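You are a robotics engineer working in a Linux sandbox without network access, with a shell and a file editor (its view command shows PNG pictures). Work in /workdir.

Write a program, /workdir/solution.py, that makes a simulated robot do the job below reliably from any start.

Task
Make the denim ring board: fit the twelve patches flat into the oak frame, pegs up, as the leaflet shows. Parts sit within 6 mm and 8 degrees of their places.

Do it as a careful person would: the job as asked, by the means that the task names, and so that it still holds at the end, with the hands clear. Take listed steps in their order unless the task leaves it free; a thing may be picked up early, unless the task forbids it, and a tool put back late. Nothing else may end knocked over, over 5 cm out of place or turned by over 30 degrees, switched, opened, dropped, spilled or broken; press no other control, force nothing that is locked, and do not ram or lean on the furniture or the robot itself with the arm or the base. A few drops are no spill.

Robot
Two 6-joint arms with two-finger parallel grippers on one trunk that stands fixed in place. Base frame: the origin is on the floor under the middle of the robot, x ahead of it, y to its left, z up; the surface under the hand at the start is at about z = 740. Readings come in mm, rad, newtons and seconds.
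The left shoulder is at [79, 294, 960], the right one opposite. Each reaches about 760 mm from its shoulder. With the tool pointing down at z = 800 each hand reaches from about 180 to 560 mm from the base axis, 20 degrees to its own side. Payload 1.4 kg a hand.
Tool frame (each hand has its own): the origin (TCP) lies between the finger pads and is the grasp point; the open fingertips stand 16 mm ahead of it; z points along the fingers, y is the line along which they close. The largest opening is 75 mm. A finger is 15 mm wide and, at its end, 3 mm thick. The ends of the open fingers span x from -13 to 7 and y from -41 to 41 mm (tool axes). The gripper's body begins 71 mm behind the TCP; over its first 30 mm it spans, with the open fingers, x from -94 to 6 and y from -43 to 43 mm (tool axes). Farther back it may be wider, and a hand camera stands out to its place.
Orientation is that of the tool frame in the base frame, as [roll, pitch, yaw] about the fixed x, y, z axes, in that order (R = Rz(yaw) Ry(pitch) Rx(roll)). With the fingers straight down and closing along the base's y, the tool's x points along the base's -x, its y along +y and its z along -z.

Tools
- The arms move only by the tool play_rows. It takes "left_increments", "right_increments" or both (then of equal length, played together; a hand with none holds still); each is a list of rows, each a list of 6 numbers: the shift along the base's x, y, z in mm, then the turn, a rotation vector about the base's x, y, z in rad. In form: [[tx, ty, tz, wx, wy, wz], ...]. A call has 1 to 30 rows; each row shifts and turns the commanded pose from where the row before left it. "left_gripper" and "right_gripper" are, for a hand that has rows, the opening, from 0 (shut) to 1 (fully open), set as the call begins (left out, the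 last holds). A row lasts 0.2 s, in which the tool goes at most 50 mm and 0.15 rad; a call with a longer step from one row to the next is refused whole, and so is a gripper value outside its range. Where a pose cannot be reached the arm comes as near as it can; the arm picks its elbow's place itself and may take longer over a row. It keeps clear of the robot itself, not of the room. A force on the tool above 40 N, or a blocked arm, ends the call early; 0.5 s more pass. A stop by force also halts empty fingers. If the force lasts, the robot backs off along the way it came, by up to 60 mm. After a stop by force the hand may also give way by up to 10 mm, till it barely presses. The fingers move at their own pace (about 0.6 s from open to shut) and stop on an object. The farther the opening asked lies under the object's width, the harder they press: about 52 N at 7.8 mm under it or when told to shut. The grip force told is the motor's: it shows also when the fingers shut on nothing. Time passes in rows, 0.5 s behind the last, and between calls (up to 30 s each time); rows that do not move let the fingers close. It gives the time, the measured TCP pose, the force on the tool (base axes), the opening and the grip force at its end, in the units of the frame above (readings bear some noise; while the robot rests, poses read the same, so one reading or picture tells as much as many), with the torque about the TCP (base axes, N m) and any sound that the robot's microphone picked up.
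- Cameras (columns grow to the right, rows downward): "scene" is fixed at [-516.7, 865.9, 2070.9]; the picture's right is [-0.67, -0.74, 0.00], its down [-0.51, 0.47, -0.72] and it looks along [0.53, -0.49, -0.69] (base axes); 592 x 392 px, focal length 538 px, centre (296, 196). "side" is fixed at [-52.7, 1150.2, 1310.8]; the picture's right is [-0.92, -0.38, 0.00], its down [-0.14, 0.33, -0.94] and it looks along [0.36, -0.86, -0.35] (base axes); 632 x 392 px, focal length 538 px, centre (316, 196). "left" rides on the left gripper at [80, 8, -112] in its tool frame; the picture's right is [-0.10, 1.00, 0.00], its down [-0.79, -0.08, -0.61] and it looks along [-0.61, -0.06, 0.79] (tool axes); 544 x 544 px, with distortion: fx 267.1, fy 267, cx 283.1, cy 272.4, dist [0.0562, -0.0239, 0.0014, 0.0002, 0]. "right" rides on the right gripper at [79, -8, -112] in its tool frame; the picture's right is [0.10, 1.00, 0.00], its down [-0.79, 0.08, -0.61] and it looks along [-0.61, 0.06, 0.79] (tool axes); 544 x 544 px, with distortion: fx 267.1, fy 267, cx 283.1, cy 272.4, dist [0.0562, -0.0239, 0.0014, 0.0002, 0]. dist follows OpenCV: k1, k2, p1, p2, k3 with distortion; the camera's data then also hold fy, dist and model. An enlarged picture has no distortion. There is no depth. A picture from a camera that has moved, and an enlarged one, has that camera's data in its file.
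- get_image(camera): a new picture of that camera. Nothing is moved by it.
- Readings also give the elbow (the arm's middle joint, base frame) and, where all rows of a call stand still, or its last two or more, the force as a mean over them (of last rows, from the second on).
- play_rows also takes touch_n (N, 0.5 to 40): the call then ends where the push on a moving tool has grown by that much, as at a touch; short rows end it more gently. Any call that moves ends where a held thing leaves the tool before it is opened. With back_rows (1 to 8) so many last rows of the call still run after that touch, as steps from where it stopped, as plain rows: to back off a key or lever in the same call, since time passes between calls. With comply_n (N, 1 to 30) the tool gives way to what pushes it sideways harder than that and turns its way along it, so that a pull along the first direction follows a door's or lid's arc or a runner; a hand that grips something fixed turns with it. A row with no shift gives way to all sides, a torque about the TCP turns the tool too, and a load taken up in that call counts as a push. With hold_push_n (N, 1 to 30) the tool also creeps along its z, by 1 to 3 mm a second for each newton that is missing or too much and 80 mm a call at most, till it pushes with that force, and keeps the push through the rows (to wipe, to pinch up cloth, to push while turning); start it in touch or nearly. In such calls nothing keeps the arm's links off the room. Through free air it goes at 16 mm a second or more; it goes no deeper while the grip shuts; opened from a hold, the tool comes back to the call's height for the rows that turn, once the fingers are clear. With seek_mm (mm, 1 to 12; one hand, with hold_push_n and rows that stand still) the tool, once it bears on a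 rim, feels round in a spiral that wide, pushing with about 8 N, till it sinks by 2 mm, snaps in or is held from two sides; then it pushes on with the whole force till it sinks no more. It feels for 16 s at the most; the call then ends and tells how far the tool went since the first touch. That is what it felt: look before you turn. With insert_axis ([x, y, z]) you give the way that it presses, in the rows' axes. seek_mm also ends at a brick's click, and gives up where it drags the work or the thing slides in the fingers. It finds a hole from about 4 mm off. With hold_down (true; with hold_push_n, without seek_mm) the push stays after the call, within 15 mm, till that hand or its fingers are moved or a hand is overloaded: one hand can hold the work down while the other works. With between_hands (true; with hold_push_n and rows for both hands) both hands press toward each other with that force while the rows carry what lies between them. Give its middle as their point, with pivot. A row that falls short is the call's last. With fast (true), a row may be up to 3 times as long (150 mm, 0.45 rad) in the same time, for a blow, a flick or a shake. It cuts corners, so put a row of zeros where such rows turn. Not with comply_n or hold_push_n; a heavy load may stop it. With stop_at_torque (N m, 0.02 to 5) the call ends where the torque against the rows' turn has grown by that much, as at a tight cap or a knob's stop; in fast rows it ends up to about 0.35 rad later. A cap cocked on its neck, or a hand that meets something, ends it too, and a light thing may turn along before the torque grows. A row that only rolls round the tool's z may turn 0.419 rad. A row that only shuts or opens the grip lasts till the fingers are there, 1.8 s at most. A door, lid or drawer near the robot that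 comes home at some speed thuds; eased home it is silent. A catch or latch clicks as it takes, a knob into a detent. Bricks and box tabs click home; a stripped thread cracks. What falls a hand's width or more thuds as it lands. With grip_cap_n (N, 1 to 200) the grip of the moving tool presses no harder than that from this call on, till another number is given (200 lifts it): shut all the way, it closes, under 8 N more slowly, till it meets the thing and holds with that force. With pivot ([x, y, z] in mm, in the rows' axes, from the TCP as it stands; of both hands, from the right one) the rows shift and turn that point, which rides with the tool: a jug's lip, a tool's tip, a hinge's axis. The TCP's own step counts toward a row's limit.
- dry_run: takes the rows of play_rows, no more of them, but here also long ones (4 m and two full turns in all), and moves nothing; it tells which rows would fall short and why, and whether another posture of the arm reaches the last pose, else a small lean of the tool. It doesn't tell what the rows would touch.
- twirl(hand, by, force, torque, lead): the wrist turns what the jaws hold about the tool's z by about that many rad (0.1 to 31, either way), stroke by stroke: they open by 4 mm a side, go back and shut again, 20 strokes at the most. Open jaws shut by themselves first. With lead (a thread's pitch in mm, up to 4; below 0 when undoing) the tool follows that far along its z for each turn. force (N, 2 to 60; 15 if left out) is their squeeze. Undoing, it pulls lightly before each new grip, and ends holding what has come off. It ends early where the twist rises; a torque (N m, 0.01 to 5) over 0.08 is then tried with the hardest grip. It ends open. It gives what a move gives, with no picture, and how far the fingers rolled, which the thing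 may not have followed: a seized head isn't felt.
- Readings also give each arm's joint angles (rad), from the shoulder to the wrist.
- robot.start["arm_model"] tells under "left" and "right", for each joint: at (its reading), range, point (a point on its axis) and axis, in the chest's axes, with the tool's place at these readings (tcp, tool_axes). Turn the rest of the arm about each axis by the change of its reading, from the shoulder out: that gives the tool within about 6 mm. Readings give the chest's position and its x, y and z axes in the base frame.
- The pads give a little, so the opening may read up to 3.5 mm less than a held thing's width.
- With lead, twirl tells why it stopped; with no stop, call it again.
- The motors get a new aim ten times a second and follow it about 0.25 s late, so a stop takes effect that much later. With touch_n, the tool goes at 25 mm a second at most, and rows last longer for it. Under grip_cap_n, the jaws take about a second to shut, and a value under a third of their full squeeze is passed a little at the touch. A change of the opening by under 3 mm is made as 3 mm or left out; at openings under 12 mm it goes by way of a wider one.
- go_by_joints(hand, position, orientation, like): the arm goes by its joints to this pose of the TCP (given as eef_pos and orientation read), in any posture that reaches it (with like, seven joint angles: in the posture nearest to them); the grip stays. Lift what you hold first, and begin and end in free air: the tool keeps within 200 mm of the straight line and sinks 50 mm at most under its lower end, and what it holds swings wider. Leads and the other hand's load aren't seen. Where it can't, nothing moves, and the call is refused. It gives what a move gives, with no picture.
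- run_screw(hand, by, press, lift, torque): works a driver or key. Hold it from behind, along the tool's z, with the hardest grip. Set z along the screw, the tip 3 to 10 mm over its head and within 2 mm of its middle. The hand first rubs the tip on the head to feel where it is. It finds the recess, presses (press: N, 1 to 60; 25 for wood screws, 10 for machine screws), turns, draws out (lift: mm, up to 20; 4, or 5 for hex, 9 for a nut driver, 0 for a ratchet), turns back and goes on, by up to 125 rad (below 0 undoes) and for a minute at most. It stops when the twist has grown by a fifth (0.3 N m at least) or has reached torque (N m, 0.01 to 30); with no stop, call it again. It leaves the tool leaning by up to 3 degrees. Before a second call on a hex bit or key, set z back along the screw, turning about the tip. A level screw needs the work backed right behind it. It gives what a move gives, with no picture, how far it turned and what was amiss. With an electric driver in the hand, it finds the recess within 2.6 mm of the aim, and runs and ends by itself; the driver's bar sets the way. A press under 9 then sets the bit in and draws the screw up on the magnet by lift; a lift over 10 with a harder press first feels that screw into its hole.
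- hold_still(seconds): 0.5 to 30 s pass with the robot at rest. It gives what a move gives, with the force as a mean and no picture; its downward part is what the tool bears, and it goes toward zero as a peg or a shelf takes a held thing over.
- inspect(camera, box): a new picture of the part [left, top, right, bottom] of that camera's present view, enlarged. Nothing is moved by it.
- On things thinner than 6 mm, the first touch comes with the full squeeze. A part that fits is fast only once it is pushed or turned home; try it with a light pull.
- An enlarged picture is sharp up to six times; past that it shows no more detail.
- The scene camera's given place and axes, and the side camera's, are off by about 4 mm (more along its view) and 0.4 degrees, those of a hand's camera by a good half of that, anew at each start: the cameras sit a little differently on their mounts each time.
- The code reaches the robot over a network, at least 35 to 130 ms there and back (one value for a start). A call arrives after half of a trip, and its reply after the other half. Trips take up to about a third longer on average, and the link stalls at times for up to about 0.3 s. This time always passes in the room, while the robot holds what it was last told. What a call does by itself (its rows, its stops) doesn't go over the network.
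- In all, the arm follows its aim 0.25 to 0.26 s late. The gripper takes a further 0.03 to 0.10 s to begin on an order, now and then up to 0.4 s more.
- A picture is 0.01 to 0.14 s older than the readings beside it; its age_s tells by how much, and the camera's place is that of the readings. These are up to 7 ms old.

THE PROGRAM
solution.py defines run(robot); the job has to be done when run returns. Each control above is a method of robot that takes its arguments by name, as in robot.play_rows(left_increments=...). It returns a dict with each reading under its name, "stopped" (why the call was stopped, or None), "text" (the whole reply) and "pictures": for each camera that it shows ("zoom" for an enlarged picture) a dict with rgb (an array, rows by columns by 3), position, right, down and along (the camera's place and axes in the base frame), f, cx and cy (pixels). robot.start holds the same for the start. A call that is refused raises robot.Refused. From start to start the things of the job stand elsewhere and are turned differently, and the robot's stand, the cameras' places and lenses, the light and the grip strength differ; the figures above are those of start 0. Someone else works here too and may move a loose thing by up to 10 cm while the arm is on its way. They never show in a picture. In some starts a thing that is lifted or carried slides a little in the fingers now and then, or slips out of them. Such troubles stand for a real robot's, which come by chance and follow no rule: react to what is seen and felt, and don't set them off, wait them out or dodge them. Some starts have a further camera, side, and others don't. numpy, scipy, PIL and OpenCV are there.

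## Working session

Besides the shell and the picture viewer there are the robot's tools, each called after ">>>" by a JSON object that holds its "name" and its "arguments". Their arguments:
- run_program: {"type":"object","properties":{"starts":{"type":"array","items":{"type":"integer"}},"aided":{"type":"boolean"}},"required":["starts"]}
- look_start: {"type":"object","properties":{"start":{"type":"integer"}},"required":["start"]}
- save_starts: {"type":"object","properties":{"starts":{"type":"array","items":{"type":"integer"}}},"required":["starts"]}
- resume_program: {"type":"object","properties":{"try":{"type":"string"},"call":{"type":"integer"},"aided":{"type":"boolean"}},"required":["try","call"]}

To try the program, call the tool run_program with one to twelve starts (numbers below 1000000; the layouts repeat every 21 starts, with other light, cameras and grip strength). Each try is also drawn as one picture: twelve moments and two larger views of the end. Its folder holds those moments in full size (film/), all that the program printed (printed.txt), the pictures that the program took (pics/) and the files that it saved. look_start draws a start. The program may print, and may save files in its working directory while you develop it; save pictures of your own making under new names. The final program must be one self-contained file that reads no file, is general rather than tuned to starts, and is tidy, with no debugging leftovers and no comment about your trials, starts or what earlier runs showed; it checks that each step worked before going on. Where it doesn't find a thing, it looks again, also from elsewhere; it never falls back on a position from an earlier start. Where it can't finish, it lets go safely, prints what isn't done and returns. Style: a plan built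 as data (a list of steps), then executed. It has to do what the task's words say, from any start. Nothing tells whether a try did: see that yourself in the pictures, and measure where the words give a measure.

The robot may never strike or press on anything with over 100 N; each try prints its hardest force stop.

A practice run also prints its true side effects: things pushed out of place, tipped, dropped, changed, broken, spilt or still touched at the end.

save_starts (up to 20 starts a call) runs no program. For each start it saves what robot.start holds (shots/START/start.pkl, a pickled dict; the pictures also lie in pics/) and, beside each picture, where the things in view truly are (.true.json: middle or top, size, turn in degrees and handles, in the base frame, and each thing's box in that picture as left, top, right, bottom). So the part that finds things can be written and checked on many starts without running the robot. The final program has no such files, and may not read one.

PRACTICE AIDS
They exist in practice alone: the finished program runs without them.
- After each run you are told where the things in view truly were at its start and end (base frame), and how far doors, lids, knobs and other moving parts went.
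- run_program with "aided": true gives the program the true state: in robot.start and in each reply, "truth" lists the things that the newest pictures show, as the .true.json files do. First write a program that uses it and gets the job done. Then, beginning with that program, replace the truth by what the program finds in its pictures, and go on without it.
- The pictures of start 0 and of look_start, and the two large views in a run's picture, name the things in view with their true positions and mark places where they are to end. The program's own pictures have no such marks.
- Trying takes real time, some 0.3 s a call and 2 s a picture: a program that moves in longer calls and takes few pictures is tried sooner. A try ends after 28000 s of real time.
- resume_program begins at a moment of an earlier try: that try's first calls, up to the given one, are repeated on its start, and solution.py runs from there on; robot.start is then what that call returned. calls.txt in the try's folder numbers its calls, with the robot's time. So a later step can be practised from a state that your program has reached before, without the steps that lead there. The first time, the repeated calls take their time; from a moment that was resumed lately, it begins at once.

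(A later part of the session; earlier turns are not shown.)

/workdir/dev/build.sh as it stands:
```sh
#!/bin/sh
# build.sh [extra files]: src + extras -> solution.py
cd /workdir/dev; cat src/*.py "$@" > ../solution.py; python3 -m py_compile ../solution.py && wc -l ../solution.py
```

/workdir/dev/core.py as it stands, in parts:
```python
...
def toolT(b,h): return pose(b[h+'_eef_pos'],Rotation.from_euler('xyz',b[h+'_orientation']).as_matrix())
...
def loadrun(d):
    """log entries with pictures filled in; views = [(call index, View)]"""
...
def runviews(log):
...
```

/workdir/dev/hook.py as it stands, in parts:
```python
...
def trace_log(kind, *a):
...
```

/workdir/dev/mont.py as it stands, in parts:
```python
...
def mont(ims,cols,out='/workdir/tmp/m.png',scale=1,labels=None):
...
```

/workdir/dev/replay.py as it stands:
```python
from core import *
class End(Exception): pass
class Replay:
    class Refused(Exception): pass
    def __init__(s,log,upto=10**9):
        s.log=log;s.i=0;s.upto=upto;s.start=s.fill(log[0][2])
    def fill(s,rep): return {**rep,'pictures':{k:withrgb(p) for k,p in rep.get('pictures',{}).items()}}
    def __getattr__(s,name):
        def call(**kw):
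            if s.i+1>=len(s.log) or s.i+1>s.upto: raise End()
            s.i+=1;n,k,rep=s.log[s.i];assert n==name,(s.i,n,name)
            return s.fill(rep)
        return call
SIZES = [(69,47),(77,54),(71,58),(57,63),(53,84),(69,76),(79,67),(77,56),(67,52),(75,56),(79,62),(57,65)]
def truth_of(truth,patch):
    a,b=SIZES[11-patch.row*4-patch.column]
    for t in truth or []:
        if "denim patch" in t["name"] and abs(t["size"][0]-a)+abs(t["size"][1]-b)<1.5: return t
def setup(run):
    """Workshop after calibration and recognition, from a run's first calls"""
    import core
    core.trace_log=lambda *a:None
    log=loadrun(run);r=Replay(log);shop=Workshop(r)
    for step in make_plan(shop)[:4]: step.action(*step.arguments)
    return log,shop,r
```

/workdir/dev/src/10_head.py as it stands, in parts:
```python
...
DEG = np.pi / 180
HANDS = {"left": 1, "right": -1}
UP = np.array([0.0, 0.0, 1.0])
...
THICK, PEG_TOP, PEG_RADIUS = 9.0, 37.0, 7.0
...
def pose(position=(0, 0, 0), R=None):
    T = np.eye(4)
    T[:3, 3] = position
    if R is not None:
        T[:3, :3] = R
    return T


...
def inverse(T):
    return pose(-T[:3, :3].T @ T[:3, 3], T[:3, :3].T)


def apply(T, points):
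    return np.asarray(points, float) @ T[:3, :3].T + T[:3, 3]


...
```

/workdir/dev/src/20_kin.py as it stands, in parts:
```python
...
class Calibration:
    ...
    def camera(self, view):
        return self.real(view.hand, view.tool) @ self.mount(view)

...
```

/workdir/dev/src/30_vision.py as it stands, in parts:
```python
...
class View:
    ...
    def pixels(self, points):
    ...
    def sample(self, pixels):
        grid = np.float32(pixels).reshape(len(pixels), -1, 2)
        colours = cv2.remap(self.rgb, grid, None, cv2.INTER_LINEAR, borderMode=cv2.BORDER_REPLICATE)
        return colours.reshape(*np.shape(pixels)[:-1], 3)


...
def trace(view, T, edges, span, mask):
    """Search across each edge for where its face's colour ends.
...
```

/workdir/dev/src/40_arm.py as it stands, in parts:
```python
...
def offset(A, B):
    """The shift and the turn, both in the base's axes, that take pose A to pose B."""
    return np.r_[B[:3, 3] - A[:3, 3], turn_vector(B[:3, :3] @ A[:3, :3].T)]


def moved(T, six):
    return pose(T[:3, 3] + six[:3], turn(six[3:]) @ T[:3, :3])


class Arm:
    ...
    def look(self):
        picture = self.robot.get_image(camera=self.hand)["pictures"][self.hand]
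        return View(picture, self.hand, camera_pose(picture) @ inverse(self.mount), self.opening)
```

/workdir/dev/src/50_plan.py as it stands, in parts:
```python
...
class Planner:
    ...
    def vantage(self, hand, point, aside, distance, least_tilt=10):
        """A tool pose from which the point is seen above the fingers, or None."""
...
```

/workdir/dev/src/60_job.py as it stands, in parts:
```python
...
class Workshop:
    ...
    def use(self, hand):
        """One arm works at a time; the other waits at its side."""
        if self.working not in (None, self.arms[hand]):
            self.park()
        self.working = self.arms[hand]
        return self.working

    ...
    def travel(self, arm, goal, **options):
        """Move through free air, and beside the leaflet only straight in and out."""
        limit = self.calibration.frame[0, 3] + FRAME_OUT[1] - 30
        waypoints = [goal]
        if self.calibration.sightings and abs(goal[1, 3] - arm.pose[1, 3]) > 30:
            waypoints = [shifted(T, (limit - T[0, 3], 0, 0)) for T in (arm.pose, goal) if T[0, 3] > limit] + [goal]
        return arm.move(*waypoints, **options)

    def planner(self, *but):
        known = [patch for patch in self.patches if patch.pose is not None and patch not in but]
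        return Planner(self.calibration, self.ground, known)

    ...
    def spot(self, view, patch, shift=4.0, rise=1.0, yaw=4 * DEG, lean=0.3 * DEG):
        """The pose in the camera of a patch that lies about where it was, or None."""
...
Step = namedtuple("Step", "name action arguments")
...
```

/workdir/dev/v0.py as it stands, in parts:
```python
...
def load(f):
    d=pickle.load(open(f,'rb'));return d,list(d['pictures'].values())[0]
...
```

View /workdir/tmp/m.png

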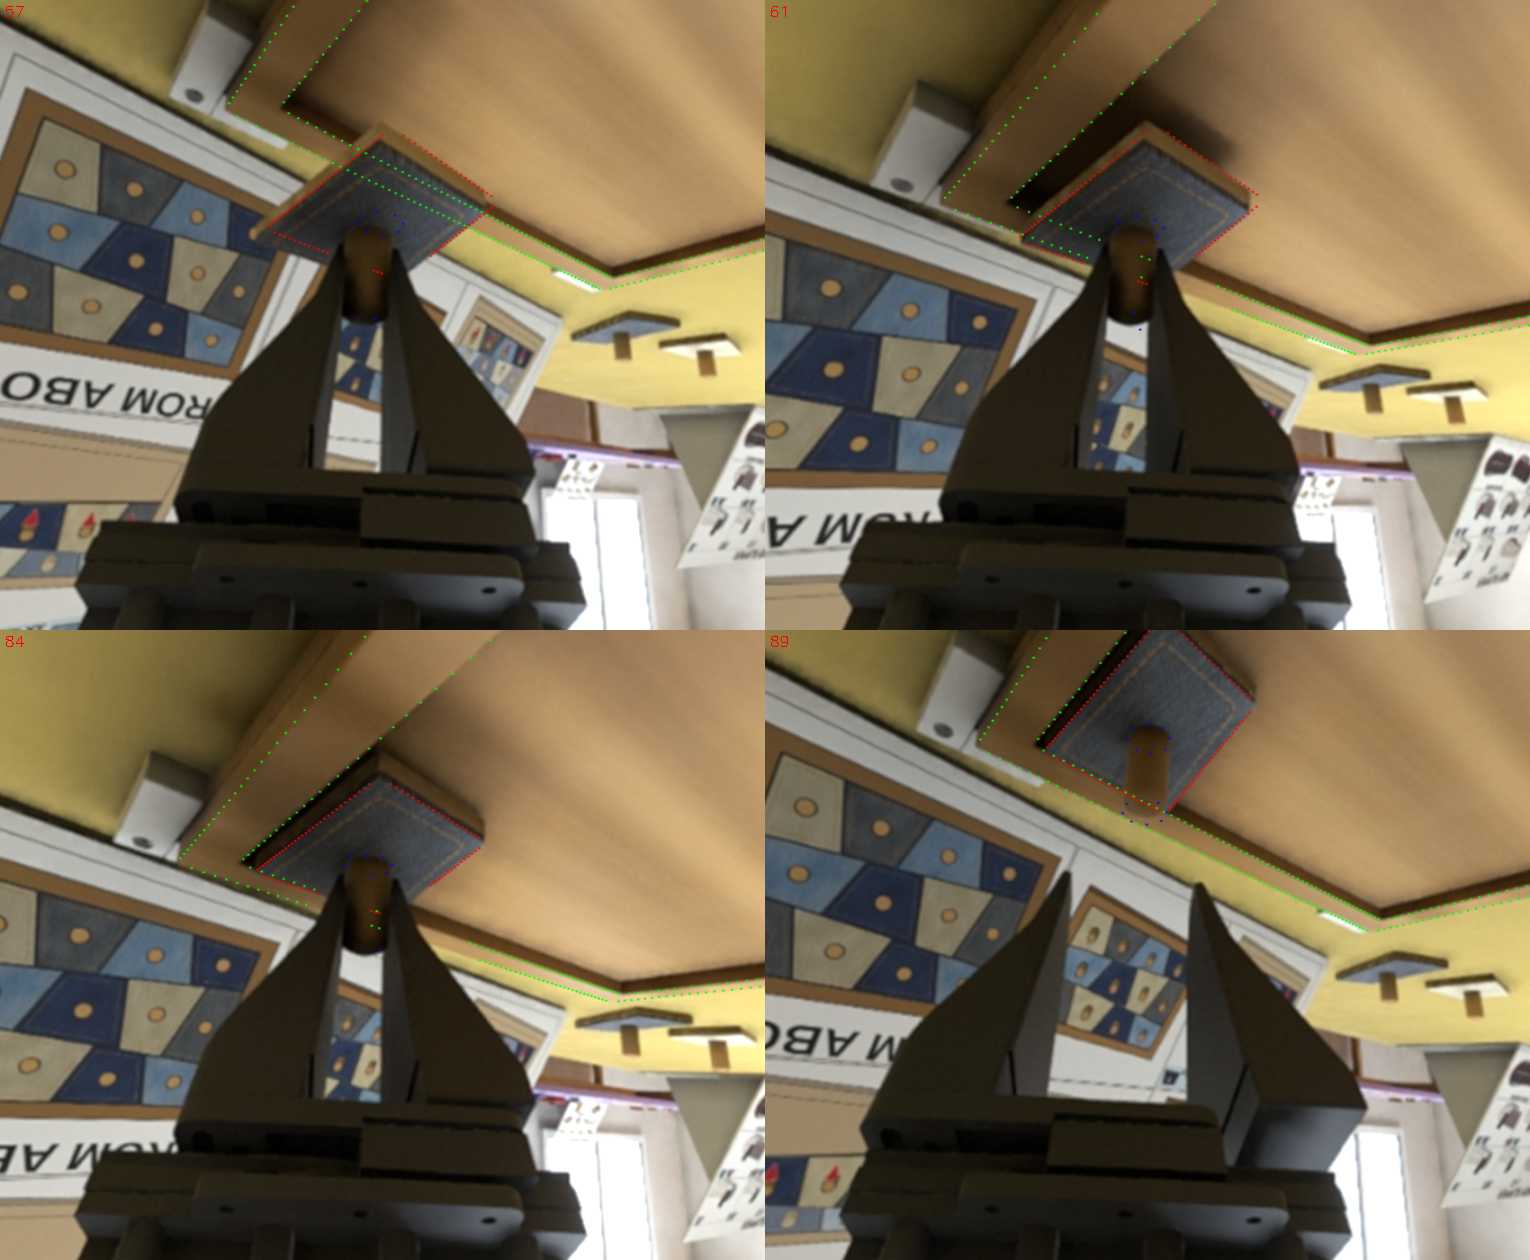

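```bash
cd /workdir; ls runs; ls runs/*/pics | grep -c zoom; for d in runs/00[1-7]*; do echo $d $(ls $d/pics | grep -c 'zoom.*png'); done; cd dev; cat > t12.py <<'EOF'
from replay import *
log=loadrun('008_start9');V={v.call:v for v in runviews(log)}
ims=[cv2.resize(np.clip(V[i].rgb[140:280,180:340]*1.4,0,255).astype('uint8'),None,fx=4.5,fy=4.5,interpolation=cv2.INTER_CUBIC) for i in (57,84,115,121)]
mont(ims,2)
EOF
python3 t12.py
```

```text
002_start1
003_start1
004_start1
004_start11
004_start2
004_start9
005_start11
005_start9
006_start0
006_start10
006_start13
006_start14
006_start17
006_start2
006_start7
006_start9
007_start10
007_start13
007_start14
007_start2
007_start7
007_start9
008_start9
48
runs/002_start1 5
runs/003_start1 19
runs/004_start1 0
runs/004_start11 0
runs/004_start2 0
runs/004_start9 0
runs/005_start11 0
runs/005_start9 0
runs/006_start0 0
runs/006_start10 0
runs/006_start13 0
runs/006_start14 0
runs/006_start17 0
runs/006_start2 0
runs/006_start7 0
runs/006_start9 0
runs/007_start10 0
runs/007_start13 0
runs/007_start14 0
runs/007_start2 0
runs/007_start7 0
runs/007_start9 0
```

View /workdir/tmp/m.png

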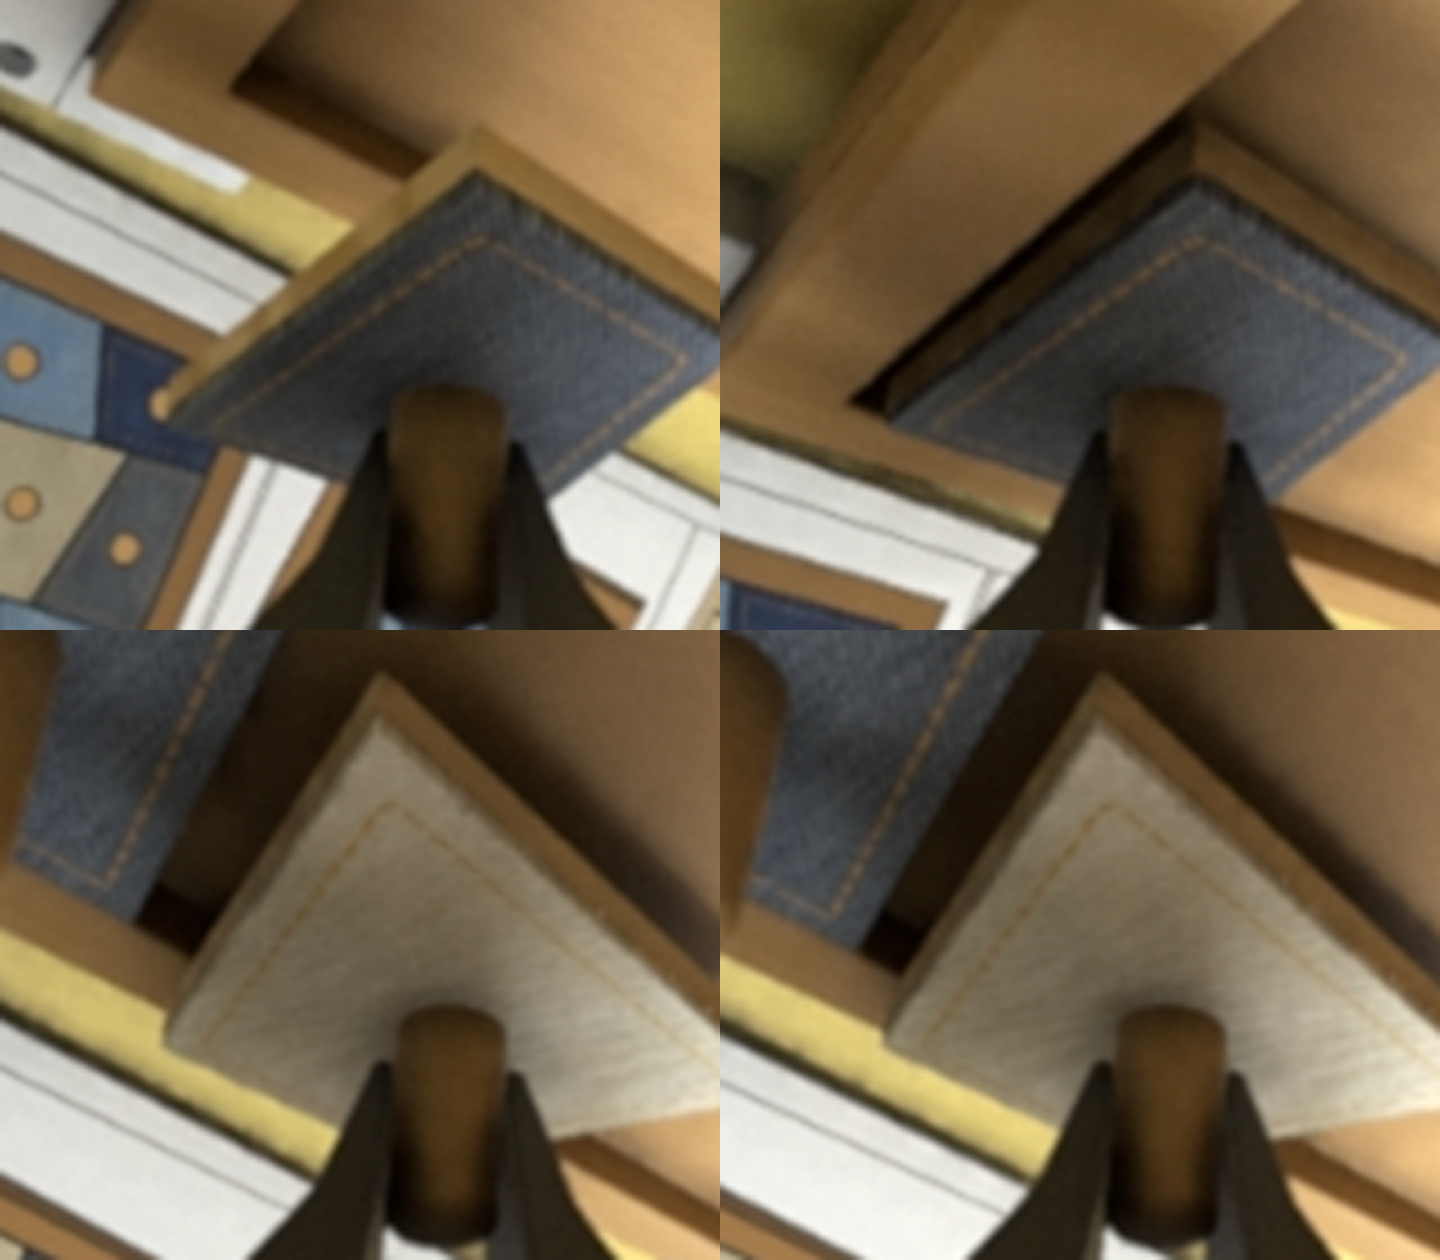

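```bash
cd /workdir/dev; cat > t13.py <<'EOF'
from replay import *
import sys
log=pickle.load(open('/workdir/runs/'+sys.argv[1]+'/log.pk','rb'));a,b=int(sys.argv[2]),int(sys.argv[3])
cmd={h:toolT(log[0][2],h) for h in HANDS}
for i,(n,k,r) in enumerate(log):
    if n!='play_rows' or 'refused' in r: continue
    for h in HANDS:
        if h+'_increments' in k:
            before=cmd[h]
            for row in k[h+'_increments']: cmd[h]=moved(cmd[h],np.array(row))
            if a<=i<=b: print(i,h[0],len(k[h+'_increments']),'dcmd',offset(before,cmd[h])*[1,1,1,57,57,57],'lag',offset(cmd[h],toolT(r,h))*[1,1,1,57,57,57],np.array(r[h+'_contact_force']),r[h+'_grip_width'])
            if r['stopped']: cmd[h]=toolT(r,h)
EOF
python3 t13.py 008_start9 50 88; python3 t13.py 008_start9 110 146
```

```text
50 r 20 dcmd [  77.21  647.02 -174.83   12.11  -37.45   81.29] lag [ 1.48 -2.31  2.1   0.13 -0.15 -0.35] [ -6.5 -12.7  -1. ] 38.1
52 r 7 dcmd [  1.29   6.54 -59.25  -0.16   0.18  -0.  ] lag [ 2.79  1.15  4.76  0.43 -0.42 -0.23] [-0.2  0.1  1.5] 38.1
53 r 4 dcmd [-2.21 -0.91 -7.12 -0.35  0.33  0.19] lag [ 2.8   0.76  3.67  0.45 -0.31 -0.13] [1.6 2.4 0.2] 38.1
54 r 1 dcmd [0. 0. 0. 0. 0. 0.] lag [ 2.7   1.06  3.57  0.1  -0.33 -0.02] [-1.6 -4.4  0.4] 12.4
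55 r 5 dcmd [ 2.22 -0.09 66.7   0.34 -0.33 -0.19] lag [ 0.68 -0.75 -5.13 -0.33  0.06  0.11] [ 5.5 11.5 -0.9] 12.4
56 r 17 dcmd [ 236.71 -349.96   -3.31    0.09    0.76  -27.3 ] lag [-2.44 -1.19  0.78 -0.17  0.04  0.06] [-8.5 -2.3 -0.1] 12.7
58 r 12 dcmd [  4.21   5.52 -34.84  -1.35  -0.32   0.1 ] lag [ 0.36  1.39  4.33  0.12 -0.39 -0.05] [0.7 0.3 0.3] 12.7
60 r 10 dcmd [  2.24  -0.04 -12.59   2.04   3.59   2.3 ] lag [-0.08  1.43  3.62 -0.1  -0.18  0.27] [-1.2 -0.3 -0.2] 12.7
62 r 11 dcmd [ 0.44  0.23  1.91  0.65  0.15 -0.91] lag [ 1.98  1.59  4.61 -0.2  -0.39  0.12] [-0.3  0.8  1. ] 12.7
64 r 10 dcmd [-0.41  0.67 -2.97  1.34  1.16  1.05] lag [ 1.5   1.42  6.18 -0.   -0.67  0.  ] [0.7 0.3 1.1] 12.7
66 r 11 dcmd [-0.55 -0.7  -0.06 -0.89 -1.13 -0.75] lag [ 1.95  2.02  4.44  0.25 -0.56  0.19] [-3.1 -1.9  0.7] 12.7
68 r 11 dcmd [-0.87  0.47  0.93 -0.57  0.11 -0.37] lag [ 1.91  1.05  3.51  0.23 -0.34 -0.03] [-4.8 -0.9  1. ] 12.7
69 r 8 dcmd [  0.     0.   -11.01   0.     0.     0.  ] lag [ 6.21  2.25 13.72  0.52 -1.56  0.01] [-0.4  0.2  2.2] 12.7
71 r 3 dcmd [ 0.  0. 12.  0.  0.  0.] lag [ 6.21  2.35  2.02  0.52 -1.55  0.12] [-0.1  0.3  0.6] 12.7
73 r 11 dcmd [-5.17  4.73 -2.12 -2.45 -2.28 -1.21] lag [-0.42  0.63  2.74 -0.    0.07 -0.06] [-7.7 -2.1  1.8] 12.7
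75 r 11 dcmd [ 6.62  1.18 -0.29 -0.01 -3.38 -0.83] lag [ 0.26  1.45  4.13  0.05  0.11 -0.01] [-1.2 -0.4  0.3] 12.7
77 r 11 dcmd [-4.82 -6.32  1.36  0.54  1.65  0.35] lag [-0.11  1.97  3.17 -0.09 -0.26 -0.06] [0.9 0.4 1.2] 12.7
79 r 11 dcmd [-1.33 -2.23  3.04 -0.52 -1.44 -1.25] lag [-0.99  0.71  3.13 -0.09  0.1  -0.08] [-0.9 -0.6  0.3] 12.7
81 r 11 dcmd [ 1.66  2.39 -1.75  0.47  1.68  1.5 ] lag [-0.64  0.52  2.68 -0.01 -0.28 -0.1 ] [-5.3 -2.1  0.4] 12.7
83 r 8 dcmd [  0.     0.   -11.99   0.     0.     0.  ] lag [ 0.06  0.72  2.97 -0.12 -0.08 -0.1 ] [-4.2 -1.7  2.3] 12.7
85 r 11 dcmd [ 1.13 -4.78 -1.4   0.    0.    0.  ] lag [-0.37  3.41  4.38  0.64  0.1   0.34] [3.  1.5 0.7] 12.7
87 r 1 dcmd [0. 0. 0. 0. 0. 0.] lag [ 1.03  2.81  4.28  0.39 -0.25  0.39] [0.5 0.2 0.8] 37.8
88 r 5 dcmd [ 0.65  2.55 56.78  0.39 -0.25  0.39] lag [-0.92  0.36 -5.5  -0.19  0.42  0.03] [-3.3 -0.8 -1.1] 37.8
110 r 12 dcmd [ 91.94 283.69   2.15   4.61   1.93  80.44] lag [ 1.08  0.05  0.12 -0.09 -0.04 -0.51] [-11.4  -5.3  -1. ] 12.7
112 r 12 dcmd [ -2.08   4.63 -35.23  -1.2   -0.43  -0.04] lag [ 0.06  1.42  3.75  0.24 -0.    0.18] [4.  1.3 0.1] 12.7
114 r 10 dcmd [ 3.77  0.86 -8.69  0.05 -1.31 -0.46] lag [ 1.39  1.46  3.64  0.13 -0.2   0.11] [0.6 0.1 0.1] 12.7
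116 r 11 dcmd [-1.47  0.25 -0.69  0.24 -0.13  0.13] lag [ 0.86  0.6   1.63 -0.17  0.17  0.03] [-1.4  0.1  0.1] 12.7
118 r 11 dcmd [-0.33 -1.78  3.29  0.73  0.27  0.27] lag [ 0.99 -0.32  0.84 -0.11 -0.12 -0.06] [0.7 0.5 0.6] 12.7
120 r 8 dcmd [  0.     0.   -11.01   0.     0.     0.  ] lag [ 2.99  2.28  7.95  0.27 -0.83  0.15] [-0.5  0.8  2.7] 12.7
122 r 3 dcmd [ 0.  0. 12.  0.  0.  0.] lag [ 1.99  1.08 -2.95  0.1  -0.53  0.12] [ 7.7  3.3 -1.7] 12.7
124 r 11 dcmd [-2.06 -1.38  4.66 -0.5   1.12 -0.11] lag [ 0.95  0.66  1.8  -0.08 -0.22  0.07] [ 0.7  1.  -0.4] 12.7
126 r 10 dcmd [ 1.12  0.75 -5.13  0.18 -0.27  0.03] lag [ 1.73  0.91  4.23 -0.24 -0.16  0.1 ] [-0.2  0.3  1.2] 12.7
128 r 10 dcmd [ 0.04  2.27 -3.41 -0.43 -0.42 -0.25] lag [ 1.19  0.54  1.84  0.23 -0.22  0.34] [1.1 0.6 0.3] 12.7
130 r 11 dcmd [-0.71 -4.22  4.02  0.21  0.45 -0.13] lag [ 0.6   1.96  2.01 -0.12  0.02  0.34] [2.3 1.9 1.2] 12.7
132 r 11 dcmd [ 1.42  0.07 -0.67  0.26 -0.3   0.17] lag [-1.02  0.69 -1.02 -0.35  0.19  0.02] [ 1.   0.8 -0.1] 12.7
134 r 11 dcmd [1.63 1.41 2.83 0.31 0.38 0.37] lag [ 1.25  1.58  4.35 -0.32 -0.43 -0.01] [ 1.5 -0.6  1.6] 12.7
135 r 7 dcmd [ 0.   0.  -9.2  0.   0.   0. ] lag [-0.15  1.28  4.75 -0.27 -0.33  0.04] [-0.8  0.   0.3] 12.7
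137 r 3 dcmd [ 0.  0. 12.  0.  0.  0.] lag [-2.65  0.18 -5.25 -0.61  0.43  0.03] [-0.2  0.1 -0.6] 12.7
139 r 11 dcmd [ 1.03  0.19  2.28  0.34 -0.37 -0.04] lag [-0.38  0.99 -1.23 -0.28  0.45  0.16] [ 3.6  1.3 -0.2] 12.7
141 r 10 dcmd [-0.9   2.12 -5.41 -0.93 -0.8  -0.37] lag [-0.68 -0.12 -0.12 -0.14  0.26  0.37] [-5.3 -2.7  1. ] 12.7
143 r 11 dcmd [ 0.33  1.44 -2.06 -0.05 -0.2  -0.09] lag [0.79 0.64 3.14 0.   0.02 0.35] [-0.6  0.4 -0.7] 12.7
145 r 10 dcmd [-0.9  -0.26 -3.58 -0.18  0.06  0.05] lag [ 2.19  0.19  4.41  0.35 -0.33  0.17] [ 7.6  3.6 -0.2] 12.7
```

```bash
cd /workdir; f=$(ls runs/003_start1/pics/*zoom.json | head -1); cat $f; python3 -c "
from PIL import Image;import glob
print([Image.open(f).size for f in sorted(glob.glob('runs/003_start1/pics/*zoom.png'))])"; grep -n inspect runs/003_start1/calls.txt | head -3
cat > dev/exp_zoom.py <<'EOF'

def make_plan(shop):
    def zooms():
        for hand in HANDS:
            for patch in shop.patches:
                p = patch.pose[:3, 3]
                if (p[1] > 0) != (hand == "left"): continue
                for aside in (0, 50 * HANDS[hand]):
                    T = shop.planner().vantage(hand, p, aside * DEG, 230, 1)
                    if T is None: continue
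                    arm = shop.use(hand); shop.travel(arm, T); view = arm.look()
                    u = view.pixels(apply(inverse(shop.calibration.camera(view)), p + 9 * UP))
                    TAP.inspect(camera=hand, box=[int(u[0] - 70), int(u[1] - 70), int(u[0] + 70), int(u[1] + 70)])
                    trace_log("zoom", patch.row * 4 + patch.column)
    return [Step("a", shop.take_stock, ()), Step("b", shop.find_frame, ()), Step("c", shop.calibrate, ()), Step("d", shop.find_patches, ()), Step("z", zooms, ())]
EOF
dev/build.sh hook.py exp_zoom.py
```

```text
{"position": [133.5, 48.1, 2165.6], "right": [-0.3901, -0.9208, 0.0], "down": [-0.8857, 0.3752, -0.2735], "along": [0.2518, -0.1067, -0.9619], "f": 3518.2, "cx": -76.0, "cy": 463.9, "age_s": 0.098}[(632, 392), (632, 392), (632, 392), (632, 392), (632, 392), (632, 392), (632, 392), (632, 392), (632, 392), (632, 392), (632, 392), (632, 392), (632, 392), (632, 392), (632, 392), (632, 392), (544, 544), (544, 544), (544, 544)]
3:3 5.6 s inspect
4:4 5.7 s inspect
5:5 5.7 s inspect
1345 ../solution.py
```

>>> {"name": "run_program", "arguments": {"starts": [10], "aided": true}}

```text
start 10: the program ran to its end; ended at 122 s after 116 calls; force stops 0; side effects: none; picture: runs/009_start10/film.png
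truly, at the start (base frame, mm): dark denim patch middle [308.0, -75.0, 758.0], turned 128.0 degrees; pale denim patch middle [667.0, 45.0, 758.0], turned 71.0 degrees; grey denim patch middle [651.0, -337.0, 758.0], turned -97.0 degrees; cream denim patch middle [261.0, 377.0, 758.0], turned -14.0 degrees; grey denim patch middle [593.0, 347.0, 758.0], turned -129.0 degrees; cream denim patch middle [286.0, -377.0, 758.0], turned 164.0 degrees; dark denim patch middle [308.0, 38.0, 758.0], turned 73.0 degrees; pale denim patch middle [406.0, -265.0, 758.0], turned -84.0 degrees; pale denim patch middle [535.0, -417.0, 758.0], turned 130.0 degrees; dark denim patch middle [454.0, 419.0, 758.0], turned -65.0 degrees; cream denim patch middle [542.0, -191.0, 758.0], turned 106.0 degrees; grey denim patch middle [730.0, 402.0, 758.0], turned -95.0 degrees; oak frame middle [510.0, 30.0, 749.0], turned -90.0 degrees; red square mop pad middle [480.0, 645.0, 753.0], turned -100.0 degrees; red square mop pad middle [555.0, 642.0, 753.0], turned -76.0 degrees
truly, at the end (base frame, mm): dark denim patch middle [308.0, -75.0, 758.0], turned 128.0 degrees; pale denim patch middle [667.0, 45.0, 758.0], turned 71.0 degrees; grey denim patch middle [651.0, -337.0, 758.0], turned -97.0 degrees; cream denim patch middle [261.0, 377.0, 758.0], turned -14.0 degrees; grey denim patch middle [593.0, 347.0, 758.0], turned -129.0 degrees; cream denim patch middle [286.0, -377.0, 758.0], turned 164.0 degrees; dark denim patch middle [308.0, 38.0, 758.0], turned 73.0 degrees; pale denim patch middle [406.0, -265.0, 758.0], turned -84.0 degrees; pale denim patch middle [535.0, -417.0, 758.0], turned 130.0 degrees; dark denim patch middle [454.0, 419.0, 758.0], turned -65.0 degrees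; cream denim patch middle [542.0, -191.0, 758.0], turned 106.0 degrees; grey denim patch middle [730.0, 402.0, 758.0], turned -95.0 degrees; red square mop pad middle [480.0, 645.0, 753.0], turned -100.0 degrees; red square mop pad middle [555.0, 642.0, 753.0], turned -76.0 degrees; teal square mop pad middle [477.0, 720.0, 753.0], turned -82.0 degrees
All twelve patches lie flat at their places.
calls 116 cpu 6
```

```bash
cd /workdir/dev; cat > t14.py <<'EOF'
from replay import *
log,shop,r=setup('009_start10');cal=shop.calibration
V={v.call:v for v in runviews(log)}
Z=[(int(l.split()[0]),int(l.split()[2])) for l in open('/workdir/runs/009_start10/trace.txt') if 'zoom' in l]
def rect(v,T,z=THICK,s=6,R=50):
    g=(np.arange(2*R*s)+.5)/s-R;X,Y=np.meshgrid(g,-g)
    return v.sample(v.pixels(apply(T,np.stack([X,Y,0*X+z],-1))))
if __name__=='__main__':
  ims=[];lab=[];out=[]
  for c,k in Z:
    p=shop.patches[k];w,v=V[c-1],V[c];T=shop.spot(w,p)
    if T is None: print('none',c,k);continue
    T=inverse(v.read)@w.read@T
    out.append((c,k,T,cal.camera(w)))
    if len(ims)<6 and k not in [o[1] for o in out[:-1]]:
        im=np.clip(rect(v,T,s=5)*1.2,0,255).astype('uint8')
        for poly,col in((p.outline,(255,0,0)),):
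            cv2.polylines(im,[np.int32(((poly*[1,-1]+50)*5-.5)*16)],True,col,1,cv2.LINE_AA,4)
        ims.append(im);lab.append(f'{c} #{k}')
  pickle.dump(out,open('/workdir/tmp/z.pk','wb'));print(len(out),[o[1] for o in out])
  mont(ims,3,labels=lab)
EOF
python3 t14.py
```

```text
22 [0, 2, 2, 5, 5, 7, 7, 8, 8, 10, 1, 1, 3, 3, 4, 4, 6, 6, 9, 9, 11, 11]
```

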